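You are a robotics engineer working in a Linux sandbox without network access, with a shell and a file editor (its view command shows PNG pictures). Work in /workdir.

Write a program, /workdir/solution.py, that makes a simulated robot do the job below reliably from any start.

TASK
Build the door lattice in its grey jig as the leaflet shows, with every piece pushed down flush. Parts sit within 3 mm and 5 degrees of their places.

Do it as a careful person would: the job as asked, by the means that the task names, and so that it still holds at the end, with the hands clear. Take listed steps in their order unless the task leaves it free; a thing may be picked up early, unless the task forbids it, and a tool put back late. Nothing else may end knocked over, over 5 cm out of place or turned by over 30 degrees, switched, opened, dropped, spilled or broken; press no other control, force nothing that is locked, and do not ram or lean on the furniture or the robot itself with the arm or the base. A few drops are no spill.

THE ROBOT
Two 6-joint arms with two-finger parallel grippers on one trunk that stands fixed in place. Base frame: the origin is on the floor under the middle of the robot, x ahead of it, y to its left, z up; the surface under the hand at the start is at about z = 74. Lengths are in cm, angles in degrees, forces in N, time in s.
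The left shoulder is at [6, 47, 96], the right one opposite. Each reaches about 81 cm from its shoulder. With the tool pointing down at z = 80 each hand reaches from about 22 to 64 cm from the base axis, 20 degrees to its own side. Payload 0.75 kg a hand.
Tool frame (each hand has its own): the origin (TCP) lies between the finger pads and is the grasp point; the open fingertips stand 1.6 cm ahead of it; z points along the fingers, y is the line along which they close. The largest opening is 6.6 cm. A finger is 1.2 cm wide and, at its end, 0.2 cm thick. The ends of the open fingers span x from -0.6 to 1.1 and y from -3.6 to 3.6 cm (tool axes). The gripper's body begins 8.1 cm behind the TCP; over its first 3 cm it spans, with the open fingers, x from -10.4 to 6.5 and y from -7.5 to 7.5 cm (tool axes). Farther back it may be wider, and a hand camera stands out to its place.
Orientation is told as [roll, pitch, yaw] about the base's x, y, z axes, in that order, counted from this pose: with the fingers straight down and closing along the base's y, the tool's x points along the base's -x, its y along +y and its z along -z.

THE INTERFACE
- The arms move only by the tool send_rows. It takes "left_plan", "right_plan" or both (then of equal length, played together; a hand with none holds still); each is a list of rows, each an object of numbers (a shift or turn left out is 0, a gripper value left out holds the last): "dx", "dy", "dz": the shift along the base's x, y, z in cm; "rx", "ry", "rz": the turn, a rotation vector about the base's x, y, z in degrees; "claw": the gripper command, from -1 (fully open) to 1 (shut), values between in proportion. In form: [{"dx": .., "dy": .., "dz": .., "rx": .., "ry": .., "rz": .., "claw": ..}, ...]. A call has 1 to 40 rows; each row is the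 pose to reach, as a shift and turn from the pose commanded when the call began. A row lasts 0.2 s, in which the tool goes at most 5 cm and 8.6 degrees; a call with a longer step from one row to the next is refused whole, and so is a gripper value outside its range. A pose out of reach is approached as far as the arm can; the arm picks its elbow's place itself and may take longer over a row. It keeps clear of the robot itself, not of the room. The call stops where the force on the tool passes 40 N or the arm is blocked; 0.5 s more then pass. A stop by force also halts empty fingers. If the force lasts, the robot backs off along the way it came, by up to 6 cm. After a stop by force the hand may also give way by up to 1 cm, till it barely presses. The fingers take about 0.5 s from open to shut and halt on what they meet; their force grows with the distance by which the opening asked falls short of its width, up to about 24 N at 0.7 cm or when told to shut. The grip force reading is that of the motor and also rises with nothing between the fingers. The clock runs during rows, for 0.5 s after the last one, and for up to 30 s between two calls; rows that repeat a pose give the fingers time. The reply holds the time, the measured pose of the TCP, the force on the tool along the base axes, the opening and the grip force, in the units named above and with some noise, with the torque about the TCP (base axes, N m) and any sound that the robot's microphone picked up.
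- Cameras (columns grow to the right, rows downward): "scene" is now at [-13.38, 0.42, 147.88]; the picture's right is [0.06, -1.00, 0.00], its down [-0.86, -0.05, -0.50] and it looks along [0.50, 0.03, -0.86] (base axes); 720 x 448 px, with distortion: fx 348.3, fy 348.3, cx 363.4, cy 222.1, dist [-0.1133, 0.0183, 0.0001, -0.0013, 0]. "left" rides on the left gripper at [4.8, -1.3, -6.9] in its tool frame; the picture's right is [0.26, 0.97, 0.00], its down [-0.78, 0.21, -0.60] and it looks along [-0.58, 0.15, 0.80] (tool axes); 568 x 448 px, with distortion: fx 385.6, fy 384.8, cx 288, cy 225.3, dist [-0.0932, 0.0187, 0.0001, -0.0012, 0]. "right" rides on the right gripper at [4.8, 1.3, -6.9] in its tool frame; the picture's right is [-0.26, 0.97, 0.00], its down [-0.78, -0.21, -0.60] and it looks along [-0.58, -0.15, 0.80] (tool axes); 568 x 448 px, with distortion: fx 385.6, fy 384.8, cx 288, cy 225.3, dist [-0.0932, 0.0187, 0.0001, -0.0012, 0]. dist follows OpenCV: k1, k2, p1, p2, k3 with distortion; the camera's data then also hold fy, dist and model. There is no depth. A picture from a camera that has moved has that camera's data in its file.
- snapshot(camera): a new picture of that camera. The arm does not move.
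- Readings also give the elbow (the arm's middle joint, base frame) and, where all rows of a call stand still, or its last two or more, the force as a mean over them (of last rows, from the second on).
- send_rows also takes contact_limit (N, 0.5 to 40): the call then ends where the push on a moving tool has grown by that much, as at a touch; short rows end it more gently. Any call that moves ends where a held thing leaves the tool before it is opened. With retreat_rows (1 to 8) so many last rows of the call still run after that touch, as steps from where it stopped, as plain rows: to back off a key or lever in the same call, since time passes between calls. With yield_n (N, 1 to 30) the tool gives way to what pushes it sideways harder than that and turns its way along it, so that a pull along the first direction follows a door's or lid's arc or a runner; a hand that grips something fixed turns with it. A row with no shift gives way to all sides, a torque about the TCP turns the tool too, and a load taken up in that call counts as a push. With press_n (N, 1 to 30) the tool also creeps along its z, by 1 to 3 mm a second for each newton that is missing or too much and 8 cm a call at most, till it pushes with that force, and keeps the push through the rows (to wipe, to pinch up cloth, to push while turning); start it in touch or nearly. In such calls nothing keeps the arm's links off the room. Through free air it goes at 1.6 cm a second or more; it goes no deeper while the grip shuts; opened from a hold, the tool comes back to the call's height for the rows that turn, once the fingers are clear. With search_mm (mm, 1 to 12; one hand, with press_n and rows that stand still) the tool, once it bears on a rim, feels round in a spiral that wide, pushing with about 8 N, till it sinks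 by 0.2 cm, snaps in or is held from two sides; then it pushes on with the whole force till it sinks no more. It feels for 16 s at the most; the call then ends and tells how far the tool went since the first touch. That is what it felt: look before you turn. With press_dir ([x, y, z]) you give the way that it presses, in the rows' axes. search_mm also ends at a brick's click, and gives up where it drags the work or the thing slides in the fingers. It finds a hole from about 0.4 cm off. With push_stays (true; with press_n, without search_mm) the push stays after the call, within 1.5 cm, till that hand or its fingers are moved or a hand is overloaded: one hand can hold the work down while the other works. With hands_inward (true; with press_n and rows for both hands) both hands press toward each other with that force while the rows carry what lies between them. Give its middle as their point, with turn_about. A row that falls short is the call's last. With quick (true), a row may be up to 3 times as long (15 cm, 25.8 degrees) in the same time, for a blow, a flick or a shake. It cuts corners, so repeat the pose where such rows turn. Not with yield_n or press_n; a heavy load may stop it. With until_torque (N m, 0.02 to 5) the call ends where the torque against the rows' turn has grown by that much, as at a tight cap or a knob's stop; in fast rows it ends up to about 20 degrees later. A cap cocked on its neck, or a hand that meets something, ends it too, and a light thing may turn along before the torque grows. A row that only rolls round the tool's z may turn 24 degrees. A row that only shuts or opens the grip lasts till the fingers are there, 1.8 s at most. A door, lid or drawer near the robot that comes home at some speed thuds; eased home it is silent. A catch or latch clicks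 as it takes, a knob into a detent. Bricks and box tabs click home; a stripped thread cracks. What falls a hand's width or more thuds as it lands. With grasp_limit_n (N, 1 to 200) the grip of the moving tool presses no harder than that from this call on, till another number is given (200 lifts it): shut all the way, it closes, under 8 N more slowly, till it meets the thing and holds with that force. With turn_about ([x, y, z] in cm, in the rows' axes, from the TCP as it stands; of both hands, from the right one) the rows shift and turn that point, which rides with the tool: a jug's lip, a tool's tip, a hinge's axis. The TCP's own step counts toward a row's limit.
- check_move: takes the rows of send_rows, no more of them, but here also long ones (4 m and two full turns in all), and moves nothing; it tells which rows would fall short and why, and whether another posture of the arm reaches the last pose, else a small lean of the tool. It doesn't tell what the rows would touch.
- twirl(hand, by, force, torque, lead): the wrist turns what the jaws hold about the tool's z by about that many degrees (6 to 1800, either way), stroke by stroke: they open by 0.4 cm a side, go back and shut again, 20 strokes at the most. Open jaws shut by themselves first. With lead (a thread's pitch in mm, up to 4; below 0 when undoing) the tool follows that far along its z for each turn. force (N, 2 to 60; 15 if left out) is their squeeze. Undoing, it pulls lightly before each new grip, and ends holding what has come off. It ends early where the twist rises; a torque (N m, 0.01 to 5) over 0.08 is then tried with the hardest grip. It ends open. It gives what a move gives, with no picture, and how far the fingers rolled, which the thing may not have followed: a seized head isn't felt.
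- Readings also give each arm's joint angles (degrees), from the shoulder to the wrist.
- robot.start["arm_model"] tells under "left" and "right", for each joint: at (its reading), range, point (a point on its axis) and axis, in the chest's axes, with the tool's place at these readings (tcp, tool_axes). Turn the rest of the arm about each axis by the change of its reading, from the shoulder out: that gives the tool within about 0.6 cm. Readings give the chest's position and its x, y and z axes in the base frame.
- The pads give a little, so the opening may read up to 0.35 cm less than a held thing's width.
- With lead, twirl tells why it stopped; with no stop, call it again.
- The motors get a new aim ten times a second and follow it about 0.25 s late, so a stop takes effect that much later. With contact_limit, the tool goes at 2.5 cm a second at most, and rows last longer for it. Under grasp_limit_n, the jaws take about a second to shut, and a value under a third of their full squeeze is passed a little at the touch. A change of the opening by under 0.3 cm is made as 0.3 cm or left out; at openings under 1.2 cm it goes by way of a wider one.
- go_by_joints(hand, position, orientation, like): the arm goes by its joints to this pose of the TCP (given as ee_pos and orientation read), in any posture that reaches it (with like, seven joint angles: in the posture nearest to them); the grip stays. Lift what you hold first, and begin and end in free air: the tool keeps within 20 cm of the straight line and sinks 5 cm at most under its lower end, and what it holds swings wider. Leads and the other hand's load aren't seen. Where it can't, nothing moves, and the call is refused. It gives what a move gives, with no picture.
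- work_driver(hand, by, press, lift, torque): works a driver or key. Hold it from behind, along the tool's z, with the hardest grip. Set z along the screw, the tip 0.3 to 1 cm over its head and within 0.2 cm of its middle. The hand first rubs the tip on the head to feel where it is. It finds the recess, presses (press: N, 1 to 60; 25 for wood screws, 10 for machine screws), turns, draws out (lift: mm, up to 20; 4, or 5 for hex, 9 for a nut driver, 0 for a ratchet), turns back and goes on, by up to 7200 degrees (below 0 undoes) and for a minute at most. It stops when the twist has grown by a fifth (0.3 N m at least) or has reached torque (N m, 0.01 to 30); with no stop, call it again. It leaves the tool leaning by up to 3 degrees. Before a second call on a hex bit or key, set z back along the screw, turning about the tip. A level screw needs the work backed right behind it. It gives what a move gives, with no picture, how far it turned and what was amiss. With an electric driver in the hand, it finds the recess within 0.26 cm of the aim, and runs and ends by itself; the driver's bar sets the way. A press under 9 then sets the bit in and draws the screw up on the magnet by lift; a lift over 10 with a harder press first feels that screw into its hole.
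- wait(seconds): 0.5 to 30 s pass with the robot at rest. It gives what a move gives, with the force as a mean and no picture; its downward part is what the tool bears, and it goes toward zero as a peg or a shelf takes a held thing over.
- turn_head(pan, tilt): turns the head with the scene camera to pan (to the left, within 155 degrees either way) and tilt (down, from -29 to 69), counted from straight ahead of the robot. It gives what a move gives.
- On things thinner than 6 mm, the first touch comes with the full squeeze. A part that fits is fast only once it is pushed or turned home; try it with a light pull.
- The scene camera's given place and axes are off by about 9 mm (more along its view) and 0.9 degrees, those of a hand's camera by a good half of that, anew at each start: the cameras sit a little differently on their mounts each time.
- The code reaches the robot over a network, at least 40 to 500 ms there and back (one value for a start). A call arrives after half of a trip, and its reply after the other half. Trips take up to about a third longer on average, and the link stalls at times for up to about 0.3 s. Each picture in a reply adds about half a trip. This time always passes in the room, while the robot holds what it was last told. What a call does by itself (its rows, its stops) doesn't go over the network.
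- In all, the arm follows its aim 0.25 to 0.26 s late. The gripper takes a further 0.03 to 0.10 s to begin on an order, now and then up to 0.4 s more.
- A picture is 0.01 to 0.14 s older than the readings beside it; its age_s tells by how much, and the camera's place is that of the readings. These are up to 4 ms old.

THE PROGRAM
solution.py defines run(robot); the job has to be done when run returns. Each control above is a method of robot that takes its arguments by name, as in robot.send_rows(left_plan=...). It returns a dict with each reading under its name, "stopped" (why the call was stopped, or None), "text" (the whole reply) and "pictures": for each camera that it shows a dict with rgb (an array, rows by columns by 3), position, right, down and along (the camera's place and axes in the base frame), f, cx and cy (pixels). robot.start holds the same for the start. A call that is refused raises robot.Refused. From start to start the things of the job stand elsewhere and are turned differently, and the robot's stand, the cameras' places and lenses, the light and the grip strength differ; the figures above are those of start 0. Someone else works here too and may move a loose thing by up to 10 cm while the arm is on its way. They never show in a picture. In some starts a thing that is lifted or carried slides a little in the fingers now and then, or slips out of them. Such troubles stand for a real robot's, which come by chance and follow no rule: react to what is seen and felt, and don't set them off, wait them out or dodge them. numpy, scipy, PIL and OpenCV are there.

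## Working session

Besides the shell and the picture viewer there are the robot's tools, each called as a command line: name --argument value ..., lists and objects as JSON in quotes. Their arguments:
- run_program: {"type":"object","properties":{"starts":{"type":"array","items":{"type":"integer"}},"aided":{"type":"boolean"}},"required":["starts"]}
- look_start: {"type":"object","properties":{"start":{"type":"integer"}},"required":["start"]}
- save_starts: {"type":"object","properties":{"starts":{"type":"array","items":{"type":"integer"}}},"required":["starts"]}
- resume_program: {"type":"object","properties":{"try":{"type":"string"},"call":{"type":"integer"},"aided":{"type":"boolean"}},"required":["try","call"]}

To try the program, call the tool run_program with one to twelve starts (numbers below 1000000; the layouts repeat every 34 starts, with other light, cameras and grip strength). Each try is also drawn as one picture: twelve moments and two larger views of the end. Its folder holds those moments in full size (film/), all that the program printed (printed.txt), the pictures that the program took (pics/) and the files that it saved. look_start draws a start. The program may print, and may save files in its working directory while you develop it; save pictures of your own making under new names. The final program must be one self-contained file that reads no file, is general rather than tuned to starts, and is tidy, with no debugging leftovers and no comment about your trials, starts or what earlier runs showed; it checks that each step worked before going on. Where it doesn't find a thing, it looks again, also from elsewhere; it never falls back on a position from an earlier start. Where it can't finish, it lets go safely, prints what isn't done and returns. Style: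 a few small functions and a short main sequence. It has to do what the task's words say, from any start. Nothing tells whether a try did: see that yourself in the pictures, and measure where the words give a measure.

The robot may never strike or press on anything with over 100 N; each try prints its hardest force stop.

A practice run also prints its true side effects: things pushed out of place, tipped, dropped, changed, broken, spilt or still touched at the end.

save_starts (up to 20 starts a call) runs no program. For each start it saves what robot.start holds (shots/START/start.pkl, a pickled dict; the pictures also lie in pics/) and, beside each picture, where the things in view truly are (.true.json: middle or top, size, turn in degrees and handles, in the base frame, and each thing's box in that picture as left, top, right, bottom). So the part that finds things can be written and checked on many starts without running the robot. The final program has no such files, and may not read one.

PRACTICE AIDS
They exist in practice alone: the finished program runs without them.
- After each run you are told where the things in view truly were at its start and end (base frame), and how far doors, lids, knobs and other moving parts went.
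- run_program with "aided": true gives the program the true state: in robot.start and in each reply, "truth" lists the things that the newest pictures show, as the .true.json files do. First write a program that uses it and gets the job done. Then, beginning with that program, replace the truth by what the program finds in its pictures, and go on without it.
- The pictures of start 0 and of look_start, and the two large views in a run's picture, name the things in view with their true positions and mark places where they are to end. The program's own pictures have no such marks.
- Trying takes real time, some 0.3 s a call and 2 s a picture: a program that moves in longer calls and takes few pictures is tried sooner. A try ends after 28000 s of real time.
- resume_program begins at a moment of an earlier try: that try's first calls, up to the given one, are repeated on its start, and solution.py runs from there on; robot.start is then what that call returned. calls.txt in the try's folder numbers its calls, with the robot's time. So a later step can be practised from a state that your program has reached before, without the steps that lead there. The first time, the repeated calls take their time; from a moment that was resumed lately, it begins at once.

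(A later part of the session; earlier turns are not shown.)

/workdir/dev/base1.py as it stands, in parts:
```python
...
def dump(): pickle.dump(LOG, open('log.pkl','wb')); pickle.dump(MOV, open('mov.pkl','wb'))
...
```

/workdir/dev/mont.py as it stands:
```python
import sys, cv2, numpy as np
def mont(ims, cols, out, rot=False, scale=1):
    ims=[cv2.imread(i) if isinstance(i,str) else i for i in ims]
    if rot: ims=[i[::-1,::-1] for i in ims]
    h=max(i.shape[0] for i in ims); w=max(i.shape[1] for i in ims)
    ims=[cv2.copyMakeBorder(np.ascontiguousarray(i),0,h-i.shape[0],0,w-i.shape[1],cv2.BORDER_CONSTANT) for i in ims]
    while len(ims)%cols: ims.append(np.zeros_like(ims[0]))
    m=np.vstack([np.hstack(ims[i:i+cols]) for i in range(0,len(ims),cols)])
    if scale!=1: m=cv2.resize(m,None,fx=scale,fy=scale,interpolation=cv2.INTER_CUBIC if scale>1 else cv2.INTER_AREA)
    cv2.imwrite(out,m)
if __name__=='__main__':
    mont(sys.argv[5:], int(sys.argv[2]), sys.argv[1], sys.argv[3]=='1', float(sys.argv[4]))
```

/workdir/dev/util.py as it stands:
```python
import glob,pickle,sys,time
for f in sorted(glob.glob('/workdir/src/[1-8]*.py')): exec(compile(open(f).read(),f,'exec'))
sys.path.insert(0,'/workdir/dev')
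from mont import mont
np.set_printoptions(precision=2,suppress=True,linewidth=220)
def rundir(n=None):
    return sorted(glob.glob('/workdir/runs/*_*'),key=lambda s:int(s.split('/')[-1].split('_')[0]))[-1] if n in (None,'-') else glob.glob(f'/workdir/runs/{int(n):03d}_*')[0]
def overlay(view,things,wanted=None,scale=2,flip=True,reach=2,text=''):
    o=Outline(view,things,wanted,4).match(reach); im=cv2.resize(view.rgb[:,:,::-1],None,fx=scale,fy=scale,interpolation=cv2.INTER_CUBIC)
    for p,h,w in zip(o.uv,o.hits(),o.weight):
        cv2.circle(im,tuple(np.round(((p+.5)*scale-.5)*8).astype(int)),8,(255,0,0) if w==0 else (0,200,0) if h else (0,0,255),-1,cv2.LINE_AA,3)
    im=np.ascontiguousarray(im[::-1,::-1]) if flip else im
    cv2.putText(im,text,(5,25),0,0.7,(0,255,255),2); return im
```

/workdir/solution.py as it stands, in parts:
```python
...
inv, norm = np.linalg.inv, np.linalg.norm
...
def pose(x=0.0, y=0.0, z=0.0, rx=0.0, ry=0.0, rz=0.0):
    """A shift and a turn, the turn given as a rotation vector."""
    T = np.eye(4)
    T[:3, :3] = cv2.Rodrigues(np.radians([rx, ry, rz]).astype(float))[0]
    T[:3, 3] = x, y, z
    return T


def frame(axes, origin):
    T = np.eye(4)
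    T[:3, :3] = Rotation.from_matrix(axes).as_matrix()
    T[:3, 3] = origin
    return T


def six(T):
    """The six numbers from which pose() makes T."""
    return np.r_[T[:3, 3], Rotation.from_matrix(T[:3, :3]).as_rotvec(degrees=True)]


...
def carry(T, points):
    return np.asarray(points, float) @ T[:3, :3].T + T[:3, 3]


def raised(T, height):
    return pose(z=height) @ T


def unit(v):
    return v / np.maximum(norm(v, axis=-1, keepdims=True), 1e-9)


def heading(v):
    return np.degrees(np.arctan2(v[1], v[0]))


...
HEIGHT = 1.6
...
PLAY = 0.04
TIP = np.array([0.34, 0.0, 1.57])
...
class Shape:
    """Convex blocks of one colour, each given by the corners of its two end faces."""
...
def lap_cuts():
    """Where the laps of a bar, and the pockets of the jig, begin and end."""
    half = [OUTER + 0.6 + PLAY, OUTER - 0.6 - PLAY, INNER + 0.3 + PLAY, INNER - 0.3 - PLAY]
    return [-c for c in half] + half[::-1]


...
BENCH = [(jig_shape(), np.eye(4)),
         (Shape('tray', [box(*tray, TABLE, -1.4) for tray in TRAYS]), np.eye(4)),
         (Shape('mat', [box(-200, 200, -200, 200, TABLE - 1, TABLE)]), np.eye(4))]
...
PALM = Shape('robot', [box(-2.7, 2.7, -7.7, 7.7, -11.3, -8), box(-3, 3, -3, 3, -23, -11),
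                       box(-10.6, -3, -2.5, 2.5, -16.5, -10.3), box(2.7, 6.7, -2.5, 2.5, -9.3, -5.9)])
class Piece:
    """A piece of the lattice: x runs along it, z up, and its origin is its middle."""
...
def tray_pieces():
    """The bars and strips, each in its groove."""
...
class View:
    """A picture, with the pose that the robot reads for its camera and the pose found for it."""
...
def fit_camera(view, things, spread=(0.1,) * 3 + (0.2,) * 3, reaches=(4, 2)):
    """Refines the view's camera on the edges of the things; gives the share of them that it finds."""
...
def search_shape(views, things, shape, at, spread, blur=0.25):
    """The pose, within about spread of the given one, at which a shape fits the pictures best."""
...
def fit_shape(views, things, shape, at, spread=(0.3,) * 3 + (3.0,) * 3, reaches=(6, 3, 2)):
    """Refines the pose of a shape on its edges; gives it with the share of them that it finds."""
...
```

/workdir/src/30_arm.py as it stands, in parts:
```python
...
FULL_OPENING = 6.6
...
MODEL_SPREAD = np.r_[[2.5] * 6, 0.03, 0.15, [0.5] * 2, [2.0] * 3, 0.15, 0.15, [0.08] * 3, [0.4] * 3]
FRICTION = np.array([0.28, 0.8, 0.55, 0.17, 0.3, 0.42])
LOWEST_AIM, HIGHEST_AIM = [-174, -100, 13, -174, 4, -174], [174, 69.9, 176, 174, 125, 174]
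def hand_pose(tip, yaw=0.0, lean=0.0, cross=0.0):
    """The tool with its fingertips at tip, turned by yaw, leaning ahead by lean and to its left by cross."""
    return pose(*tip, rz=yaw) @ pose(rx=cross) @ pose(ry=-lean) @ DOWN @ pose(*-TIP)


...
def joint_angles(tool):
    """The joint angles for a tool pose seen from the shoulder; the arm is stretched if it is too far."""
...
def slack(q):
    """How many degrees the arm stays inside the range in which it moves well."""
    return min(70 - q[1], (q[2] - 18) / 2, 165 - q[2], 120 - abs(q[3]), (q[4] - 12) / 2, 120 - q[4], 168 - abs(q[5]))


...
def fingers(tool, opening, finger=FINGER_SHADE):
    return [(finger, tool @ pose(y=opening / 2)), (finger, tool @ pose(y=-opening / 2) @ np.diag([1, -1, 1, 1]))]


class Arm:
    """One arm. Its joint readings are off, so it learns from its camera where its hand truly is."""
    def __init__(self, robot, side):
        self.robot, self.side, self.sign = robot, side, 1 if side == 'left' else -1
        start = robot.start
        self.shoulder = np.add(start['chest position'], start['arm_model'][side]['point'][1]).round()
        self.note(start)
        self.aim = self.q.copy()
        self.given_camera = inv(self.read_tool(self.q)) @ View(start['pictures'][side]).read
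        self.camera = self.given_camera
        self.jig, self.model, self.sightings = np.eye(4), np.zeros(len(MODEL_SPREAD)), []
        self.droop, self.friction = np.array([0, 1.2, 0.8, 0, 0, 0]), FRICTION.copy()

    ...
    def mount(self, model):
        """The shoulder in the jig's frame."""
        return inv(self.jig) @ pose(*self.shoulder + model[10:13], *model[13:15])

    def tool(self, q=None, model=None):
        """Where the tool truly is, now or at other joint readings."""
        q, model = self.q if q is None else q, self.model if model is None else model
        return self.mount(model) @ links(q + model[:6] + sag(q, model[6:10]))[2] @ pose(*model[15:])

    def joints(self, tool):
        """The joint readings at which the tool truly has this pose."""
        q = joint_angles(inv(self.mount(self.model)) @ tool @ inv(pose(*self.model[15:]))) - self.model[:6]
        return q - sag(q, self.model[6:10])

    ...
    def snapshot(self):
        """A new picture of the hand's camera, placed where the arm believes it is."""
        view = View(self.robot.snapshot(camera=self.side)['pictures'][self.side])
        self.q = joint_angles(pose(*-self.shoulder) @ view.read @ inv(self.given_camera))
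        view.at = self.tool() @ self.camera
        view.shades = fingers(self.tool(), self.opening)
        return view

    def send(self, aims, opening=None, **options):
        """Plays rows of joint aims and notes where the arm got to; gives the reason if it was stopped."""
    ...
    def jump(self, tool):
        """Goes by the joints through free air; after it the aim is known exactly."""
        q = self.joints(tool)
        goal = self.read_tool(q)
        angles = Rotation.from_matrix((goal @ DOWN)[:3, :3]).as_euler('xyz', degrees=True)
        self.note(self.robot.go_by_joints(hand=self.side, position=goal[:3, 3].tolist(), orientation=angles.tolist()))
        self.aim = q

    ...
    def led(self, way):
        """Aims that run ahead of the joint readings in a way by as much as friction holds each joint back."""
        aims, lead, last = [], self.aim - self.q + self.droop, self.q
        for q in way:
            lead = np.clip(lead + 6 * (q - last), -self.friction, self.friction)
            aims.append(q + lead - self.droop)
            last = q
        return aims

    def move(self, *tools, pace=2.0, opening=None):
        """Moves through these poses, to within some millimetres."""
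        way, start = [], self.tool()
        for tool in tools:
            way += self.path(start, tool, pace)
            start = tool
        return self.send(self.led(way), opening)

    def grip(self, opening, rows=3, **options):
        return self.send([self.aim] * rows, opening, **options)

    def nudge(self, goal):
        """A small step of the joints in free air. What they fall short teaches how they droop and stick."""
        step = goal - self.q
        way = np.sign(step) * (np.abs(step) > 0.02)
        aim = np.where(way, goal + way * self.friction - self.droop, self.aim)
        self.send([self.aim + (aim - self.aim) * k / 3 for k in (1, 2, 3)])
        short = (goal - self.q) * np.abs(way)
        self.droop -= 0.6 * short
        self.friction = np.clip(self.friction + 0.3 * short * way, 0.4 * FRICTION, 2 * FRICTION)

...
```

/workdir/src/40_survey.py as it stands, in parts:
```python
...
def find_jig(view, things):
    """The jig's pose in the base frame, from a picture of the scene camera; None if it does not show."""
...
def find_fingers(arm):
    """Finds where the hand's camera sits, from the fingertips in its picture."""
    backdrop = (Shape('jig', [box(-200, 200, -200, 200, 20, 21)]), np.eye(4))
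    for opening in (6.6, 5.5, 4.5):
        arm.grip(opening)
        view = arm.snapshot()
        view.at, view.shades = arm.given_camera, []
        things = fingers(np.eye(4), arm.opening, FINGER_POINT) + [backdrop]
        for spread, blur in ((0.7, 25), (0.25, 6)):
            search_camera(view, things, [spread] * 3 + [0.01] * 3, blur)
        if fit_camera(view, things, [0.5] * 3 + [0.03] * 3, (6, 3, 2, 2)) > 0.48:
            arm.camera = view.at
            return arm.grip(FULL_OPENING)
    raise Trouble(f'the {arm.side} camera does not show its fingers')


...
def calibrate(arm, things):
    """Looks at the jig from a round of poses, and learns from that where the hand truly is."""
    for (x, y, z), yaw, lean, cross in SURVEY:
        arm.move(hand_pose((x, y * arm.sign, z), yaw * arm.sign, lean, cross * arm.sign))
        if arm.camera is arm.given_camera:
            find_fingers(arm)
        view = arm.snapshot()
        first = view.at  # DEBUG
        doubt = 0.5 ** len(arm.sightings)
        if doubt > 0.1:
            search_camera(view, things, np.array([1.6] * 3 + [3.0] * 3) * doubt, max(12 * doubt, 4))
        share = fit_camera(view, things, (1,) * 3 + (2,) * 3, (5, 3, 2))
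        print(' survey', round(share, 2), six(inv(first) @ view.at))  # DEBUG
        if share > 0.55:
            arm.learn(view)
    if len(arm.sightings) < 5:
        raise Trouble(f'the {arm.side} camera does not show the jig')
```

View /workdir/tmp/a7.png

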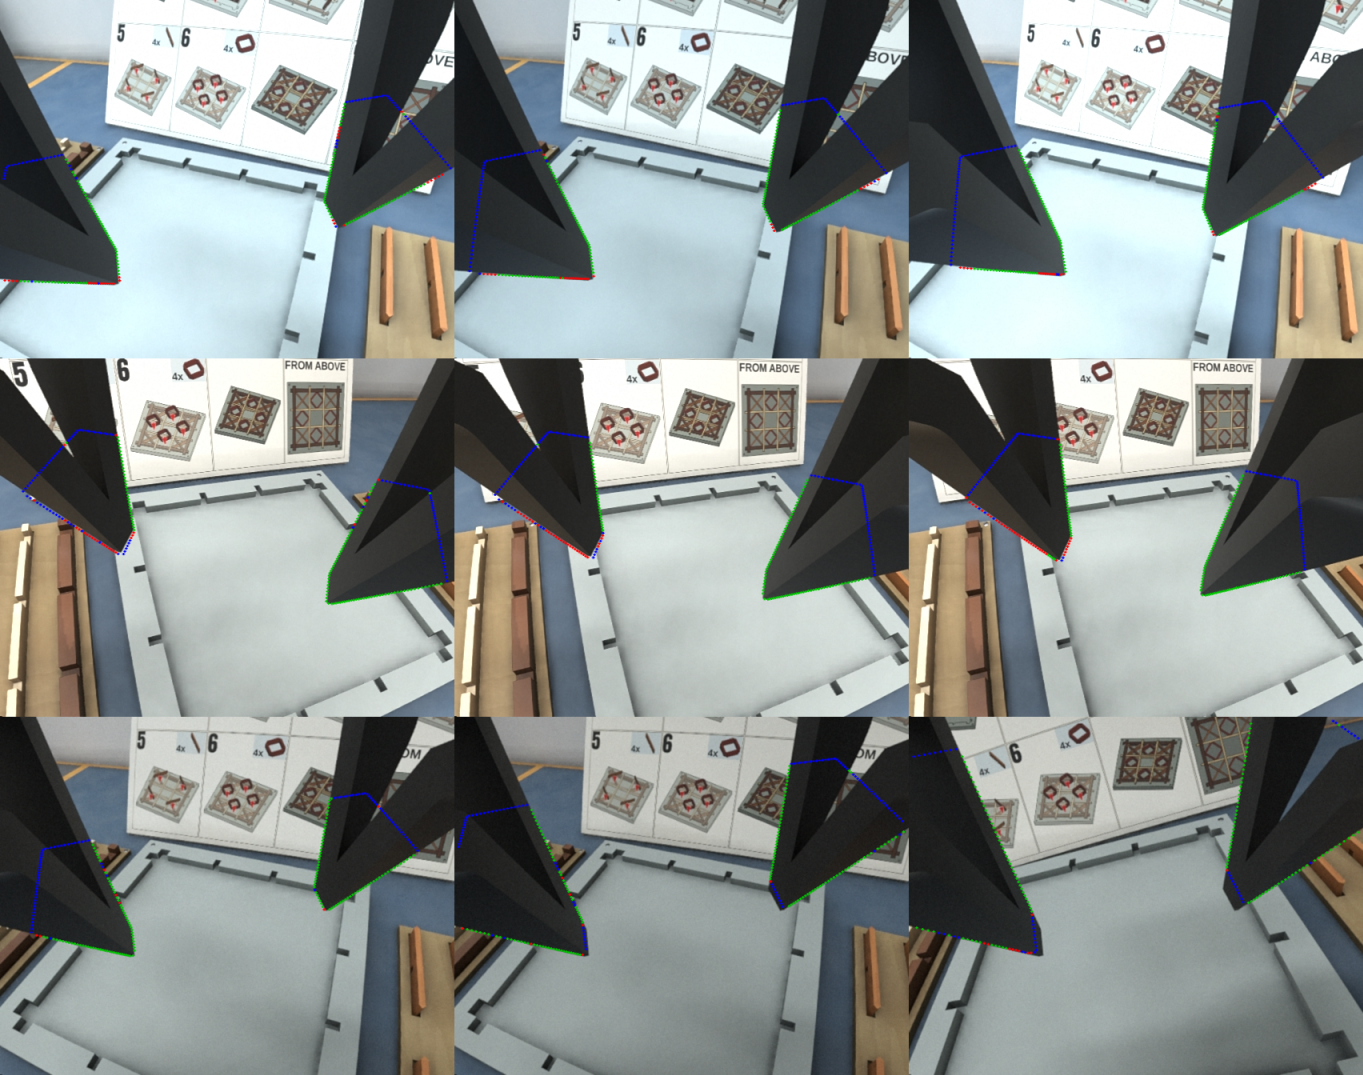

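```bash
cd /workdir && python3 - <<'EOF'
s=open('src/40_survey.py').read()
s=s.replace("[0.5] * 3 + [0.03] * 3, (6, 3, 2, 2)) > 0.48","[0.5] * 3 + [0.15] * 3, (6, 3, 2, 2)) > 0.48")
s=s.replace("        first = view.at  # DEBUG\n","").replace("        print(' survey', round(share, 2), six(inv(first) @ view.at))  # DEBUG\n","")
open('src/40_survey.py','w').write(s)
s=open('src/30_arm.py').read()
s=s.replace("FRICTION = np.array([0.28, 0.8, 0.55, 0.17, 0.3, 0.42])","DROOP, FRICTION = np.array([0, 1.3, 0.55, 0, 0.12, 0]), np.array([0.23, 0.77, 0.33, 0.08, 0.12, 0.22])")
s=s.replace("self.droop, self.friction = np.array([0, 1.2, 0.8, 0, 0, 0]), FRICTION.copy()","self.droop = DROOP.copy()")
s=s.replace("-self.friction, self.friction","-FRICTION, FRICTION")
s=s.replace("""        view = View(self.robot.snapshot(camera=self.side)['pictures'][self.side])
        self.q = joint_angles(pose(*-self.shoulder) @ view.read @ inv(self.given_camera))
""","""        view = View(self.robot.snapshot(camera=self.side)['pictures'][self.side])
""")
a=s.index("    def nudge(")
s=s[:a]+'''    def ease(self, tool, pace=0.15):
        """Moves slowly to a pose in free air. What the joints fall short teaches how they droop."""
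        self.move(tool, pace=pace)
        self.droop += [0.3, 0.6, 0.5, 0.15, 0.15, 0.15] * np.clip(self.q - self.joints(tool), -0.8, 0.8)

    def settle(self, tool, within=0.1, tries=4):
        """Comes down on a pose in free air, and sets the fingertips right by the readings."""
        self.ease(raised(tool, 0.35))
        for _ in range(tries):
            self.ease(tool, pace=0.1)
            miss = self.tip() - carry(tool, TIP)
            print('      settle', miss)  # DEBUG
            if norm(miss * [1, 1, 0.7]) < within:
                break
        return norm(miss)

    def rest(self):
        """Takes the strain off the joints, so that they do not creep."""
        self.send([self.aim] * 2)

    def body(self):
        """The hand, as it hides things from the other cameras."""
        return fingers(self.tool(), self.opening) + [(PALM, self.tool())]
'''
open('src/30_arm.py','w').write(s)
EOF
cat > src/50_holds.py <<'EOF'


# ------------------------------------------------------------------------------------ ways to hold

class Hold:
    """A way to hold a piece: the tool's pose in the piece's frame, and the width between the pads."""

    def __init__(self, spot, yaw, lean, span, gap, depth, cost):
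        sine = np.sin(np.radians(lean))
        self.tool = hand_pose((*spot, HEIGHT / 2 - depth + 0.48 * sine), yaw, lean)
        self.span, self.gap, self.cost = span, gap, cost + (lean / 25) ** 2
        self.note = (np.round(spot, 1), yaw, lean, span)  # DEBUG


def holds(piece):
    """Across the piece; or, with a finger in an upturned lap, along it, so that the hand may lean across."""
    for lean in range(0, 46, 5):
        ahead = 0.45 * np.cos(np.radians(lean)) * min(lean / 20, 1)
        if piece.kind == 'ring':
            for yaw in (0, 90, 180, 270):
                for x in (0, -0.8, -1.4):
                    yield Hold(carry(pose(rz=yaw), (x, 0, 0))[:2], yaw, lean, piece.width, 1.4, 1.05, abs(x))
            continue
        strip = piece.kind == 'strip'
        for x in (1.3, 2.2, 3.0) if strip else (0, 5.2, 6.7, 8.3):
            for side in (1, -1):
                for yaw in (0, 180):
                    yield Hold((side * x, 0), yaw, lean, piece.width, 1.2, 1.05, x / (3 if strip else 6))
        if piece.laps_up:
            start, end = (piece.width / 2 + PLAY if strip else lap_cuts()[-1]), piece.length / 2
            for side in (1, -1):
                for way in (1, -1):
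                    yield Hold((side * (start + end) / 2, way * ahead), 90 * way, lean, end - start,
                               0.15 if strip else 0.7, 0.7, 6)


def best_hold(arm, piece, source, target):
    """The cheapest hold with which an arm reaches a piece at both poses, as (cost, hold, target)."""
    best = (np.inf, None, None)
    for hold in sorted(holds(piece), key=lambda hold: hold.cost):
        if hold.cost >= best[0]:
            break
        first = arm.joints(source @ hold.tool)
        for turn in range(0, 360, 90 if piece.kind == 'ring' else 180) if slack(first) > 0 else ():
            goal = target @ pose(rz=turn)
            last = arm.joints(raised(goal, 0.5) @ hold.tool)
            room = min(slack(first), slack(last))
            cost = hold.cost + 4 / (room + 1) + (abs(first[5]) + abs(last[5])) / 150
            if room > 0 and cost < best[0]:
                best = (cost, hold, goal)
    return best
EOF
cat > src/60_bench.py <<'EOF'


# ------------------------------------------------------------------------------------ the bench

CARRY_LEVEL = 3.0


class Bench:
    """The two arms and what they know of the pieces."""

    def __init__(self, robot):
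        self.robot = robot
        self.arms = [Arm(robot, 'left'), Arm(robot, 'right')]
        self.pieces = tray_pieces()

    def things(self, but=None):
        return BENCH + [(piece.shape, piece.at) for piece in self.pieces if piece is not but]

    def other(self, arm):
        return self.arms[arm is self.arms[0]]

    def park(self, arm):
        arm.move(raised(arm.tool(), max(10 - arm.tip()[2], 0)), hand_pose((-20, 36 * arm.sign, 18), -20 * arm.sign), pace=3)

    def survey(self):
        for arm in self.arms:
            arm.jump(hand_pose((36, 38 * arm.sign, 96), -20 * arm.sign))
        self.robot.turn_head(pan=0, tilt=48)
        jig = find_jig(View(self.robot.snapshot(camera='scene')['pictures']['scene']), self.things())
        for arm in self.arms:
            arm.jig = jig
            calibrate(arm, self.things())
            self.park(arm)

    def watch(self, arm, point):
        """Turns a free hand's camera on a point, from far enough to leave the other hand room."""
        way = (point - arm.mount(arm.model)[:3, 3]) * [1, 1, 0]
        tip = point * [1, 1, 0] - 19 * unit(way) + [0, 0, 13]
        arm.move(raised(arm.tool(), max(8 - arm.tip()[2], 0)), hand_pose(tip, heading(way), 22), pace=3, opening=FULL_OPENING)

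    def look(self, arm, piece=None):
        """A picture from a hand, with its camera placed by the things that are known."""
        arm.rest()
        view = arm.snapshot()
        shades = view.shades + self.other(arm).body()
        view.shades = shades + ([(piece.shape, piece.at)] if piece else [])
        first = view.at  # DEBUG
        share = fit_camera(view, self.things(piece), (0.04,) * 3 + (0.1,) * 3, (3, 2))
        print('    look', arm.side, round(share, 2), six(inv(first) @ view.at))  # DEBUG
        view.shades = shades
        return view

    def measure(self, piece, arms, spread):
        """Finds the piece near where it should be; gives the share of its edges that show."""
        views = [self.look(arm, piece) for arm in arms]
        things, first = self.things(piece), piece.at
        piece.at = search_shape(views, things, piece.shape, piece.at, np.array(spread))
        piece.at, share = fit_shape(views, things, piece.shape, piece.at, spread, (3, 2, 2))
        print('    measure', piece.name, round(share, 2), six(inv(first) @ piece.at), six(piece.at))  # DEBUG
        keep(piece.name, views, things + [(piece.shape, piece.at)])  # DEBUG
        return share

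    def pick(self, arm, piece, hold):
        """Takes the piece and lifts it; gives its pose in the tool's frame."""
        grasp = piece.at @ hold.tool
        arm.move(raised(arm.tool(), max(5 - arm.tip()[2], 0)), raised(grasp, 6), raised(grasp, 2), opening=hold.span + hold.gap)
        arm.settle(raised(grasp, 1.3))
        arm.settle(grasp)
        arm.grip(0, rows=5)
        held = inv(arm.tool()) @ piece.at
        print('   gripped', arm.opening, six(held @ hold.tool))  # DEBUG
        arm.move(raised(arm.tool(), 1), pace=0.3)
        arm.move(raised(arm.tool(), CARRY_LEVEL - 1 - piece.at[2, 3]), pace=1)
        print('   lifted', arm.opening)  # DEBUG
        return held
EOF
cat > dev/hook.py <<'EOF'


import pickle, time, base64, zlib
LOG, MOV, KEEP, SEEN, POINTS = [], [], {}, [], {}
class Spy:
    n = 0
    def __init__(s, robot): s.robot, s.start, s.Refused = robot, robot.start, robot.Refused
    def __getattr__(s, name):
        def call(**kw):
            r = getattr(s.robot, name)(**kw); Spy.n += 1
            if name == 'snapshot': LOG.append(dict(cam=kw['camera'], pic=r['pictures'][kw['camera']], n=Spy.n))
            else: MOV.append(dict(name=name, kw=kw, n=Spy.n, r={k: v for k, v in r.items() if k != 'pictures'}))
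            if r.get('stopped'): print('   STOP', Spy.n, r['stopped'])
            t = r.get('text', '')
            for line in t.split('\n'):
                if line and not line.startswith(('left_', 'right_', 'clock', 'chest', 'head')) and name != 'snapshot': print('   SAYS', Spy.n, line[:200])
            return r
        return call
np.set_printoptions(precision=2, suppress=True, linewidth=220)
def flat(things): return [(dict(vars(s)), at) for s, at in things]
def keep(name, views, things):
    SEEN.append(dict(name=name, n=Spy.n, things=flat(things), views=[dict(i=[k for k, l in enumerate(LOG) if l['pic']['rgb'] is v.rgb][0], at=v.at, shades=flat(v.shades)) for v in views]))
def checkpoint(name, bench):
    POINTS[name] = pickle.dumps(dict(n=Spy.n, arms=[{k: v for k, v in vars(a).items() if k != 'robot'} for a in bench.arms],
                                     pieces=[{k: v for k, v in vars(p).items() if k != 'shape'} for p in bench.pieces]))
    print('POINT', name, Spy.n)
def restore(robot):
    if STATE is None: return None
    S = pickle.loads(zlib.decompress(base64.b64decode(STATE))); Spy.n = S['n']
    b = Bench.__new__(Bench); b.robot = robot; b.arms = []; b.pieces = []
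    for d in S['arms']:
        a = Arm.__new__(Arm); vars(a).update(d); a.robot = robot; b.arms.append(a)
    for d in S['pieces']:
        p = Piece(d['name'], d['kind'], d['laps_up'], d['at']); vars(p).update(d); b.pieces.append(p)
    return b
def run(robot):
    try: main(Spy(robot))
    finally: pickle.dump((LOG, MOV, KEEP, robot.start, SEEN, POINTS), open('log.pkl', 'wb'))
EOF
cat > dev/mk.py <<'EOF'
# mk.py experiment [run point]
import sys,glob,pickle,base64,zlib,py_compile
state=None
if len(sys.argv)>2:
    d=glob.glob(f'/workdir/runs/{int(sys.argv[2]):03d}_*')[0] if '_' not in sys.argv[2] else '/workdir/runs/'+sys.argv[2]
    raw=pickle.load(open(d+'/log.pkl','rb'))[5][sys.argv[3]]
    state=base64.b64encode(zlib.compress(raw)).decode(); print('resume',d.split('/')[-1],'call',pickle.loads(raw)['n'])
s=''.join(open(f).read() for f in sorted(glob.glob('/workdir/src/[1-8]*.py')))+open('/workdir/dev/hook.py').read()+f'STATE = {state!r}\n'+open(sys.argv[1]).read()
open('/workdir/solution.py','w').write(s); py_compile.compile('/workdir/solution.py',doraise=True)
EOF
cat >> dev/util.py <<'EOF'
def unflat(L):
    out=[]
    for d,at in L:
        s=Shape.__new__(Shape); vars(s).update(d); out.append((s,at))
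    return out
def load(n=None):
    d='/workdir/runs/'+n if isinstance(n,str) and '_' in n else rundir(n)
    return pickle.load(open(d+'/log.pkl','rb'))
def seen_views(LOG,S):
    vs=[]
    for w in S['views']:
        v=View(LOG[w['i']]['pic']); v.at=w['at']; v.shades=unflat(w['shades']); vs.append(v)
    return vs,unflat(S['things'])
def keep(*a): pass
EOF
cat > dev/seen.py <<'EOF'
# seen.py run first last [scale] : overlays of measured pieces
exec(open('/workdir/dev/util.py').read())
LOG,MOV,KEEP,start,SEEN,POINTS=load(sys.argv[1])
ims=[]
for k,S in list(enumerate(SEEN))[int(sys.argv[2]):int(sys.argv[3])]:
    vs,th=seen_views(LOG,S)
    for v in vs: ims.append(overlay(v,th,[len(th)-1],scale=float(sys.argv[4]) if len(sys.argv)>4 else 1,text=f"{k} {S['name']} {S['n']}"))
mont(ims,min(len(ims),4 if len(sys.argv)<5 else 2),'/workdir/tmp/s.png'); print(len(SEEN))
EOF
cat > dev/e4.py <<'EOF'
def main(robot):
    b = restore(robot)
    if b is None:
        b = Bench(robot); b.survey(); checkpoint('cal', b)
    L, R = b.arms
    p = b.pieces[0]; target = pose(-10.2, 0, -0.1, rz=90)
    cost, hold, goal = best_hold(L, p, p.at, target); print(cost, hold.note)
    b.watch(R, goal[:3, 3])
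    held = b.pick(L, p, hold)
    L.move(raised(goal, 3.1) @ inv(held))
    L.settle(raised(goal, 1.6) @ inv(held))
    p.at = L.tool() @ held
    b.measure(p, [L, R], [.15, .1, .15, 2, 2, .7])
    held = inv(L.tool()) @ p.at; print(six(held @ hold.tool))
    b.measure(p, [L, R], [.15, .1, .15, 2, 2, .7])
    KEEP['held'] = held; p.held = held; p.goal = goal
    checkpoint('hover', b)
EOF
python3 dev/mk.py dev/e4.py
```

```text
(no output)
```

run_program --starts '[0]'

```text
start 0: the program ran to its end; ended at 119 s after 67 calls; force stops 0; side effects: lt low0 is still touched; picture: runs/013_start0/film.png
truly, at the start (base frame, cm): 
truly, at the end (base frame, cm): 
ool's z of: [200.0, -140.0]
   SAYS 40 right joints allow a turn about the tool's z of: [150.0, -190.0]
   SAYS 42 right joints allow a turn about the tool's z of: [200.0, -140.0]
   SAYS 44 right joints allow a turn about the tool's z of: [170.0, -170.0]
POINT cal 44
1.8324196594297497 (array([0, 0]), 0, 20, 1.2)
   SAYS 45 right joints allow a turn about the tool's z of: [170.0, -170.0]
   SAYS 46 left joints allow a turn about the tool's z of: [220.0, -130.0]
   SAYS 47 left joints allow a turn about the tool's z of: [220.0, -130.0]
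   SAYS 48 left joints allow a turn about the tool's z of: [220.0, -130.0]
      settle [ 0.06 -0.02  0.02]
   SAYS 49 left joints allow a turn about the tool's z of: [220.0, -130.0]
   SAYS 50 left joints allow a turn about the tool's z of: [220.0, -130.0]
      settle [ 0.17 -0.23  0.08]
   SAYS 51 left joints allow a turn about the tool's z of: [220.0, -130.0]
      settle [ 0.03  0.01 -0.07]
   SAYS 52 left joints allow a turn about the tool's z of: [220.0, -130.0]
   gripped 1.12 [-0.02 -0.03 -0.08  0.23 -0.03 -0.01]
   SAYS 53 left joints allow a turn about the tool's z of: [220.0, -130.0]
   SAYS 54 left joints allow a turn about the tool's z of: [220.0, -130.0]
   lifted 1.12
   SAYS 55 left joints allow a turn about the tool's z of: [120.0, -220.0]
   SAYS 56 left joints allow a turn about the tool's z of: [120.0, -220.0]
   SAYS 57 left joints allow a turn about the tool's z of: [120.0, -220.0]
      settle [-0.23  0.23 -0.35]
   SAYS 58 left joints allow a turn about the tool's z of: [120.0, -220.0]
      settle [-0.01  0.04 -0.2 ]
   SAYS 59 left joints allow a turn about the tool's z of: [120.0, -220.0]
      settle [0.   0.03 0.02]
   SAYS 60 left joints allow a turn about the tool's z of: [120.0, -220.0]
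    look left 0.83 [-0.01 -0.   -0.   -0.01  0.12 -0.1 ]
   SAYS 62 right joints allow a turn about the tool's z of: [170.0, -170.0]
    look right 0.81 [-0.02  0.05 -0.04  0.04 -0.01 -0.03]
    measure bar 1 0.59 [ 0.11 -0.14  0.36 -3.85 -0.18  0.19] [-10.33  -0.07   1.88  -3.15   2.74 -89.66]
[-0.23 -0.08 -0.36  3.78 -0.2  -1.51]
   SAYS 64 left joints allow a turn about the tool's z of: [120.0, -220.0]
    look left 0.8 [-0.03 -0.01 -0.03 -0.03  0.06 -0.05]
   SAYS 66 right joints allow a turn about the tool's z of: [170.0, -170.0]
    look right 0.81 [-0.02  0.05 -0.03  0.04 -0.01 -0.03]
    measure bar 1 0.57 [ 0.    0.    0.12 -1.47 -0.15 -0.05] [-10.32  -0.08   2.    -4.43   3.78 -89.67]
POINT hover 67
```

```bash
cd /workdir && sed -i "s/line.startswith(('left_', 'right_', /line.startswith(('left_', 'right_', 'left joints', 'right joints', /" dev/hook.py && python3 dev/seen.py - 0 2 1.6; tail -5 runs/013_start0/calls.txt | cut -c1-200
```

```text
2
63 114.4 s snapshot
64 116.3 s send_rows
65 116.7 s snapshot
66 118.2 s send_rows
67 118.5 s snapshot
```

View /workdir/tmp/s.png

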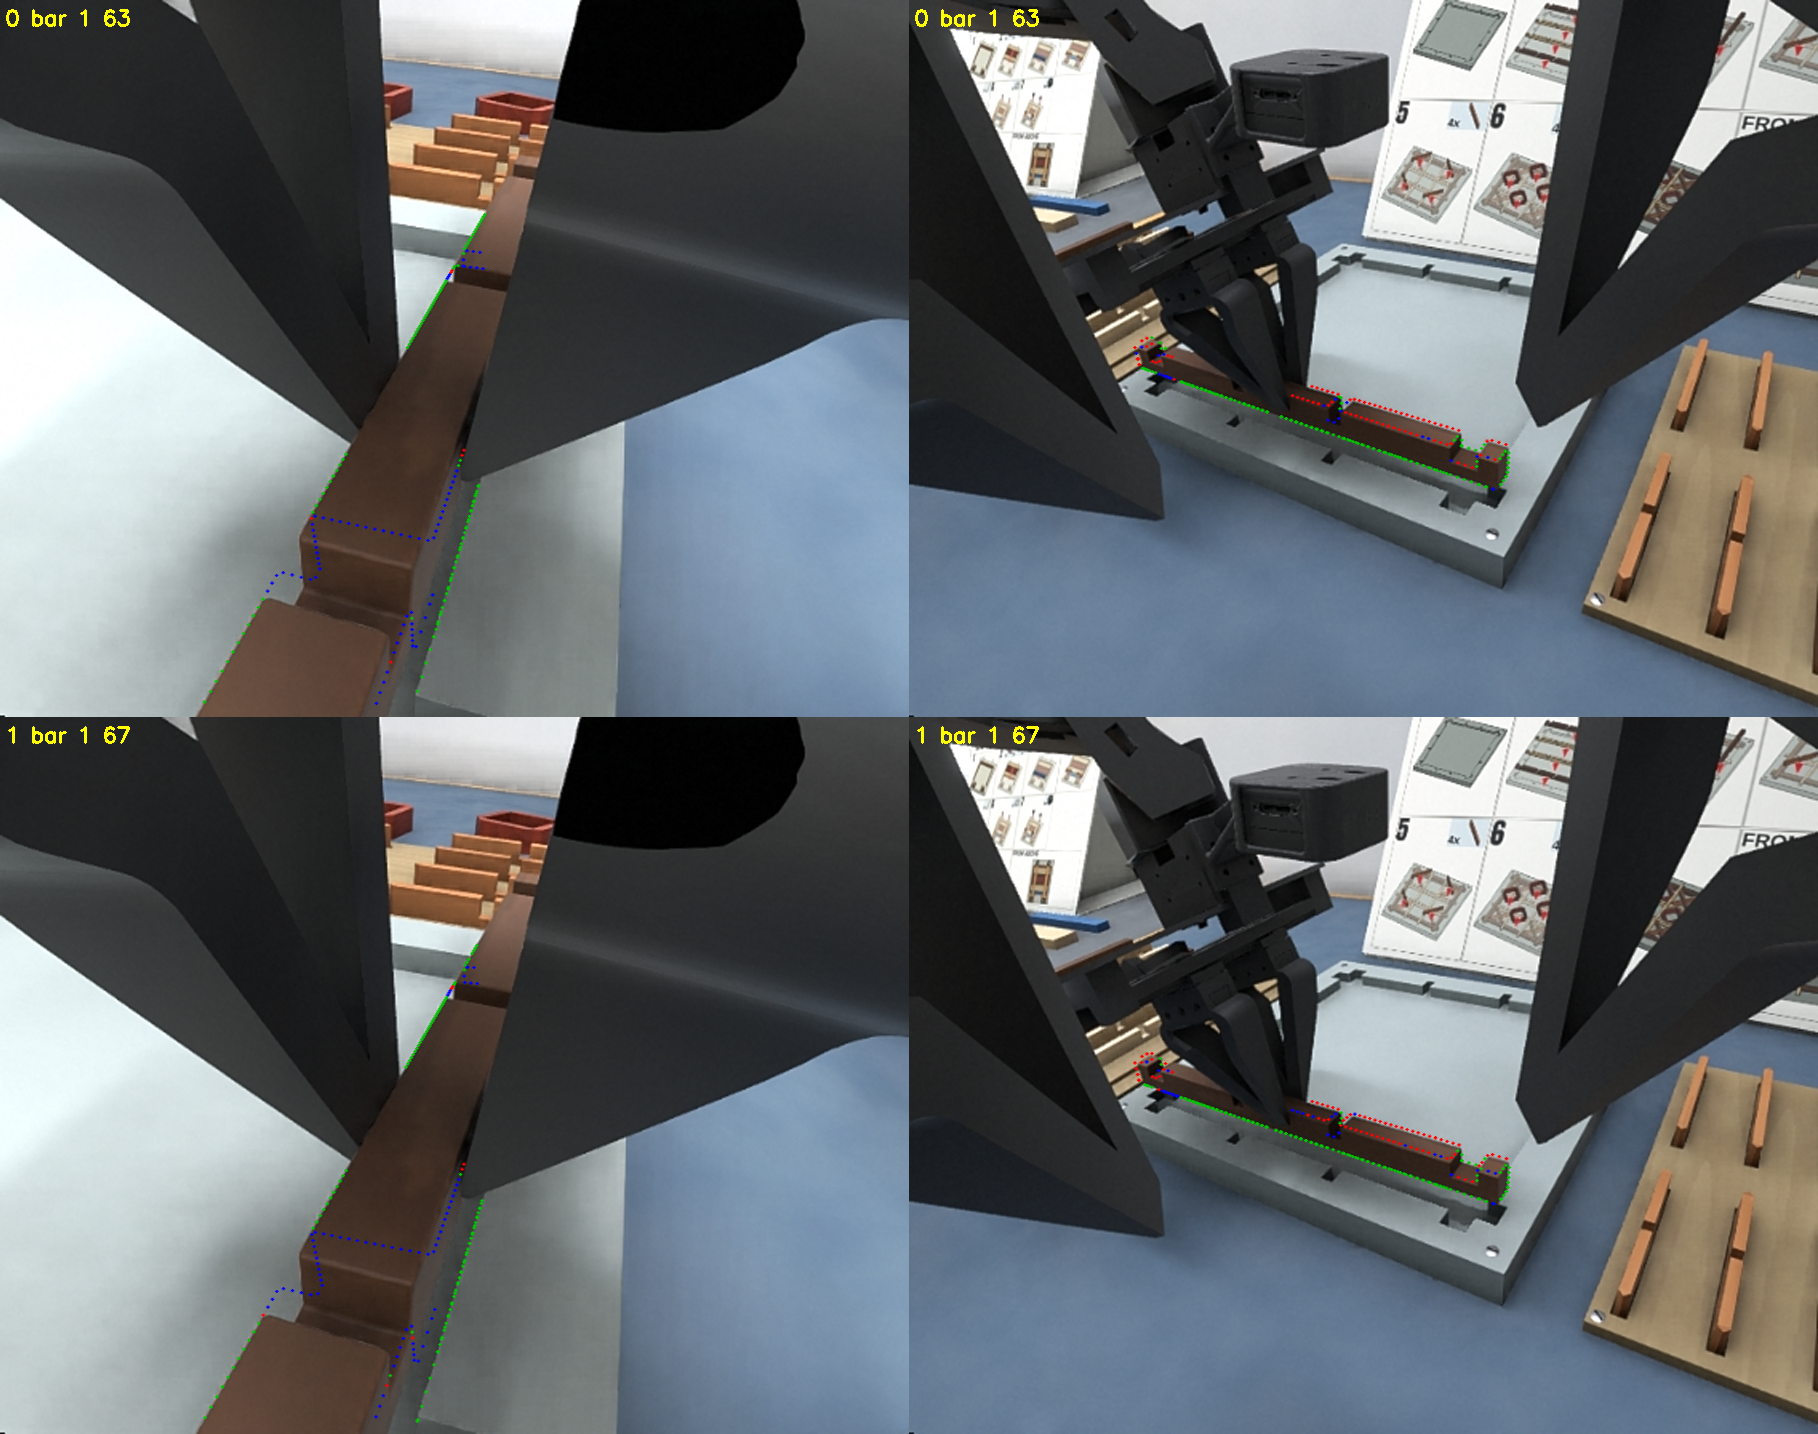

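```bash
cd /workdir && cat > dev/a14.py <<'EOF'
exec(open('/workdir/dev/util.py').read())
LOG,MOV,KEEP,start,SEEN,POINTS=load('013')
vs,th=seen_views(LOG,SEEN[0]); sh,at=th.pop()
at=at@inv(pose(0.11,-0.14,0.36,-3.85,-0.18,0.19)); print(six(at))
for views in (vs,vs[:1],vs[1:]):
    T,s=fit_shape(views,th,sh,at,[.15,.1,.15,2,2,.7],(4,3,2,2)); print(s,six(inv(at)@T))
T,s=fit_shape(vs,th,sh,at,[.15,.1,.15,2,2,.7],(4,3,2,2))
ims=[overlay(v,th+[(sh,T)],[len(th)],scale=4) for v in vs]
mont([ims[0][700:,300:1500],ims[1][700:1400,500:1700]],1,'tmp/s.png')
EOF
python3 dev/a14.py
```

```text
[-10.19   0.04   1.52   0.02  -0.14 -89.88]
0.75 [-0.01  0.09  0.07  7.31 -0.06  0.29]
0.5846153846153846 [-0.02  0.01  0.07 -0.69  0.02  0.31]
0.9127725856697819 [-0.11  0.29 -0.09  2.18  0.34  0.68]
```

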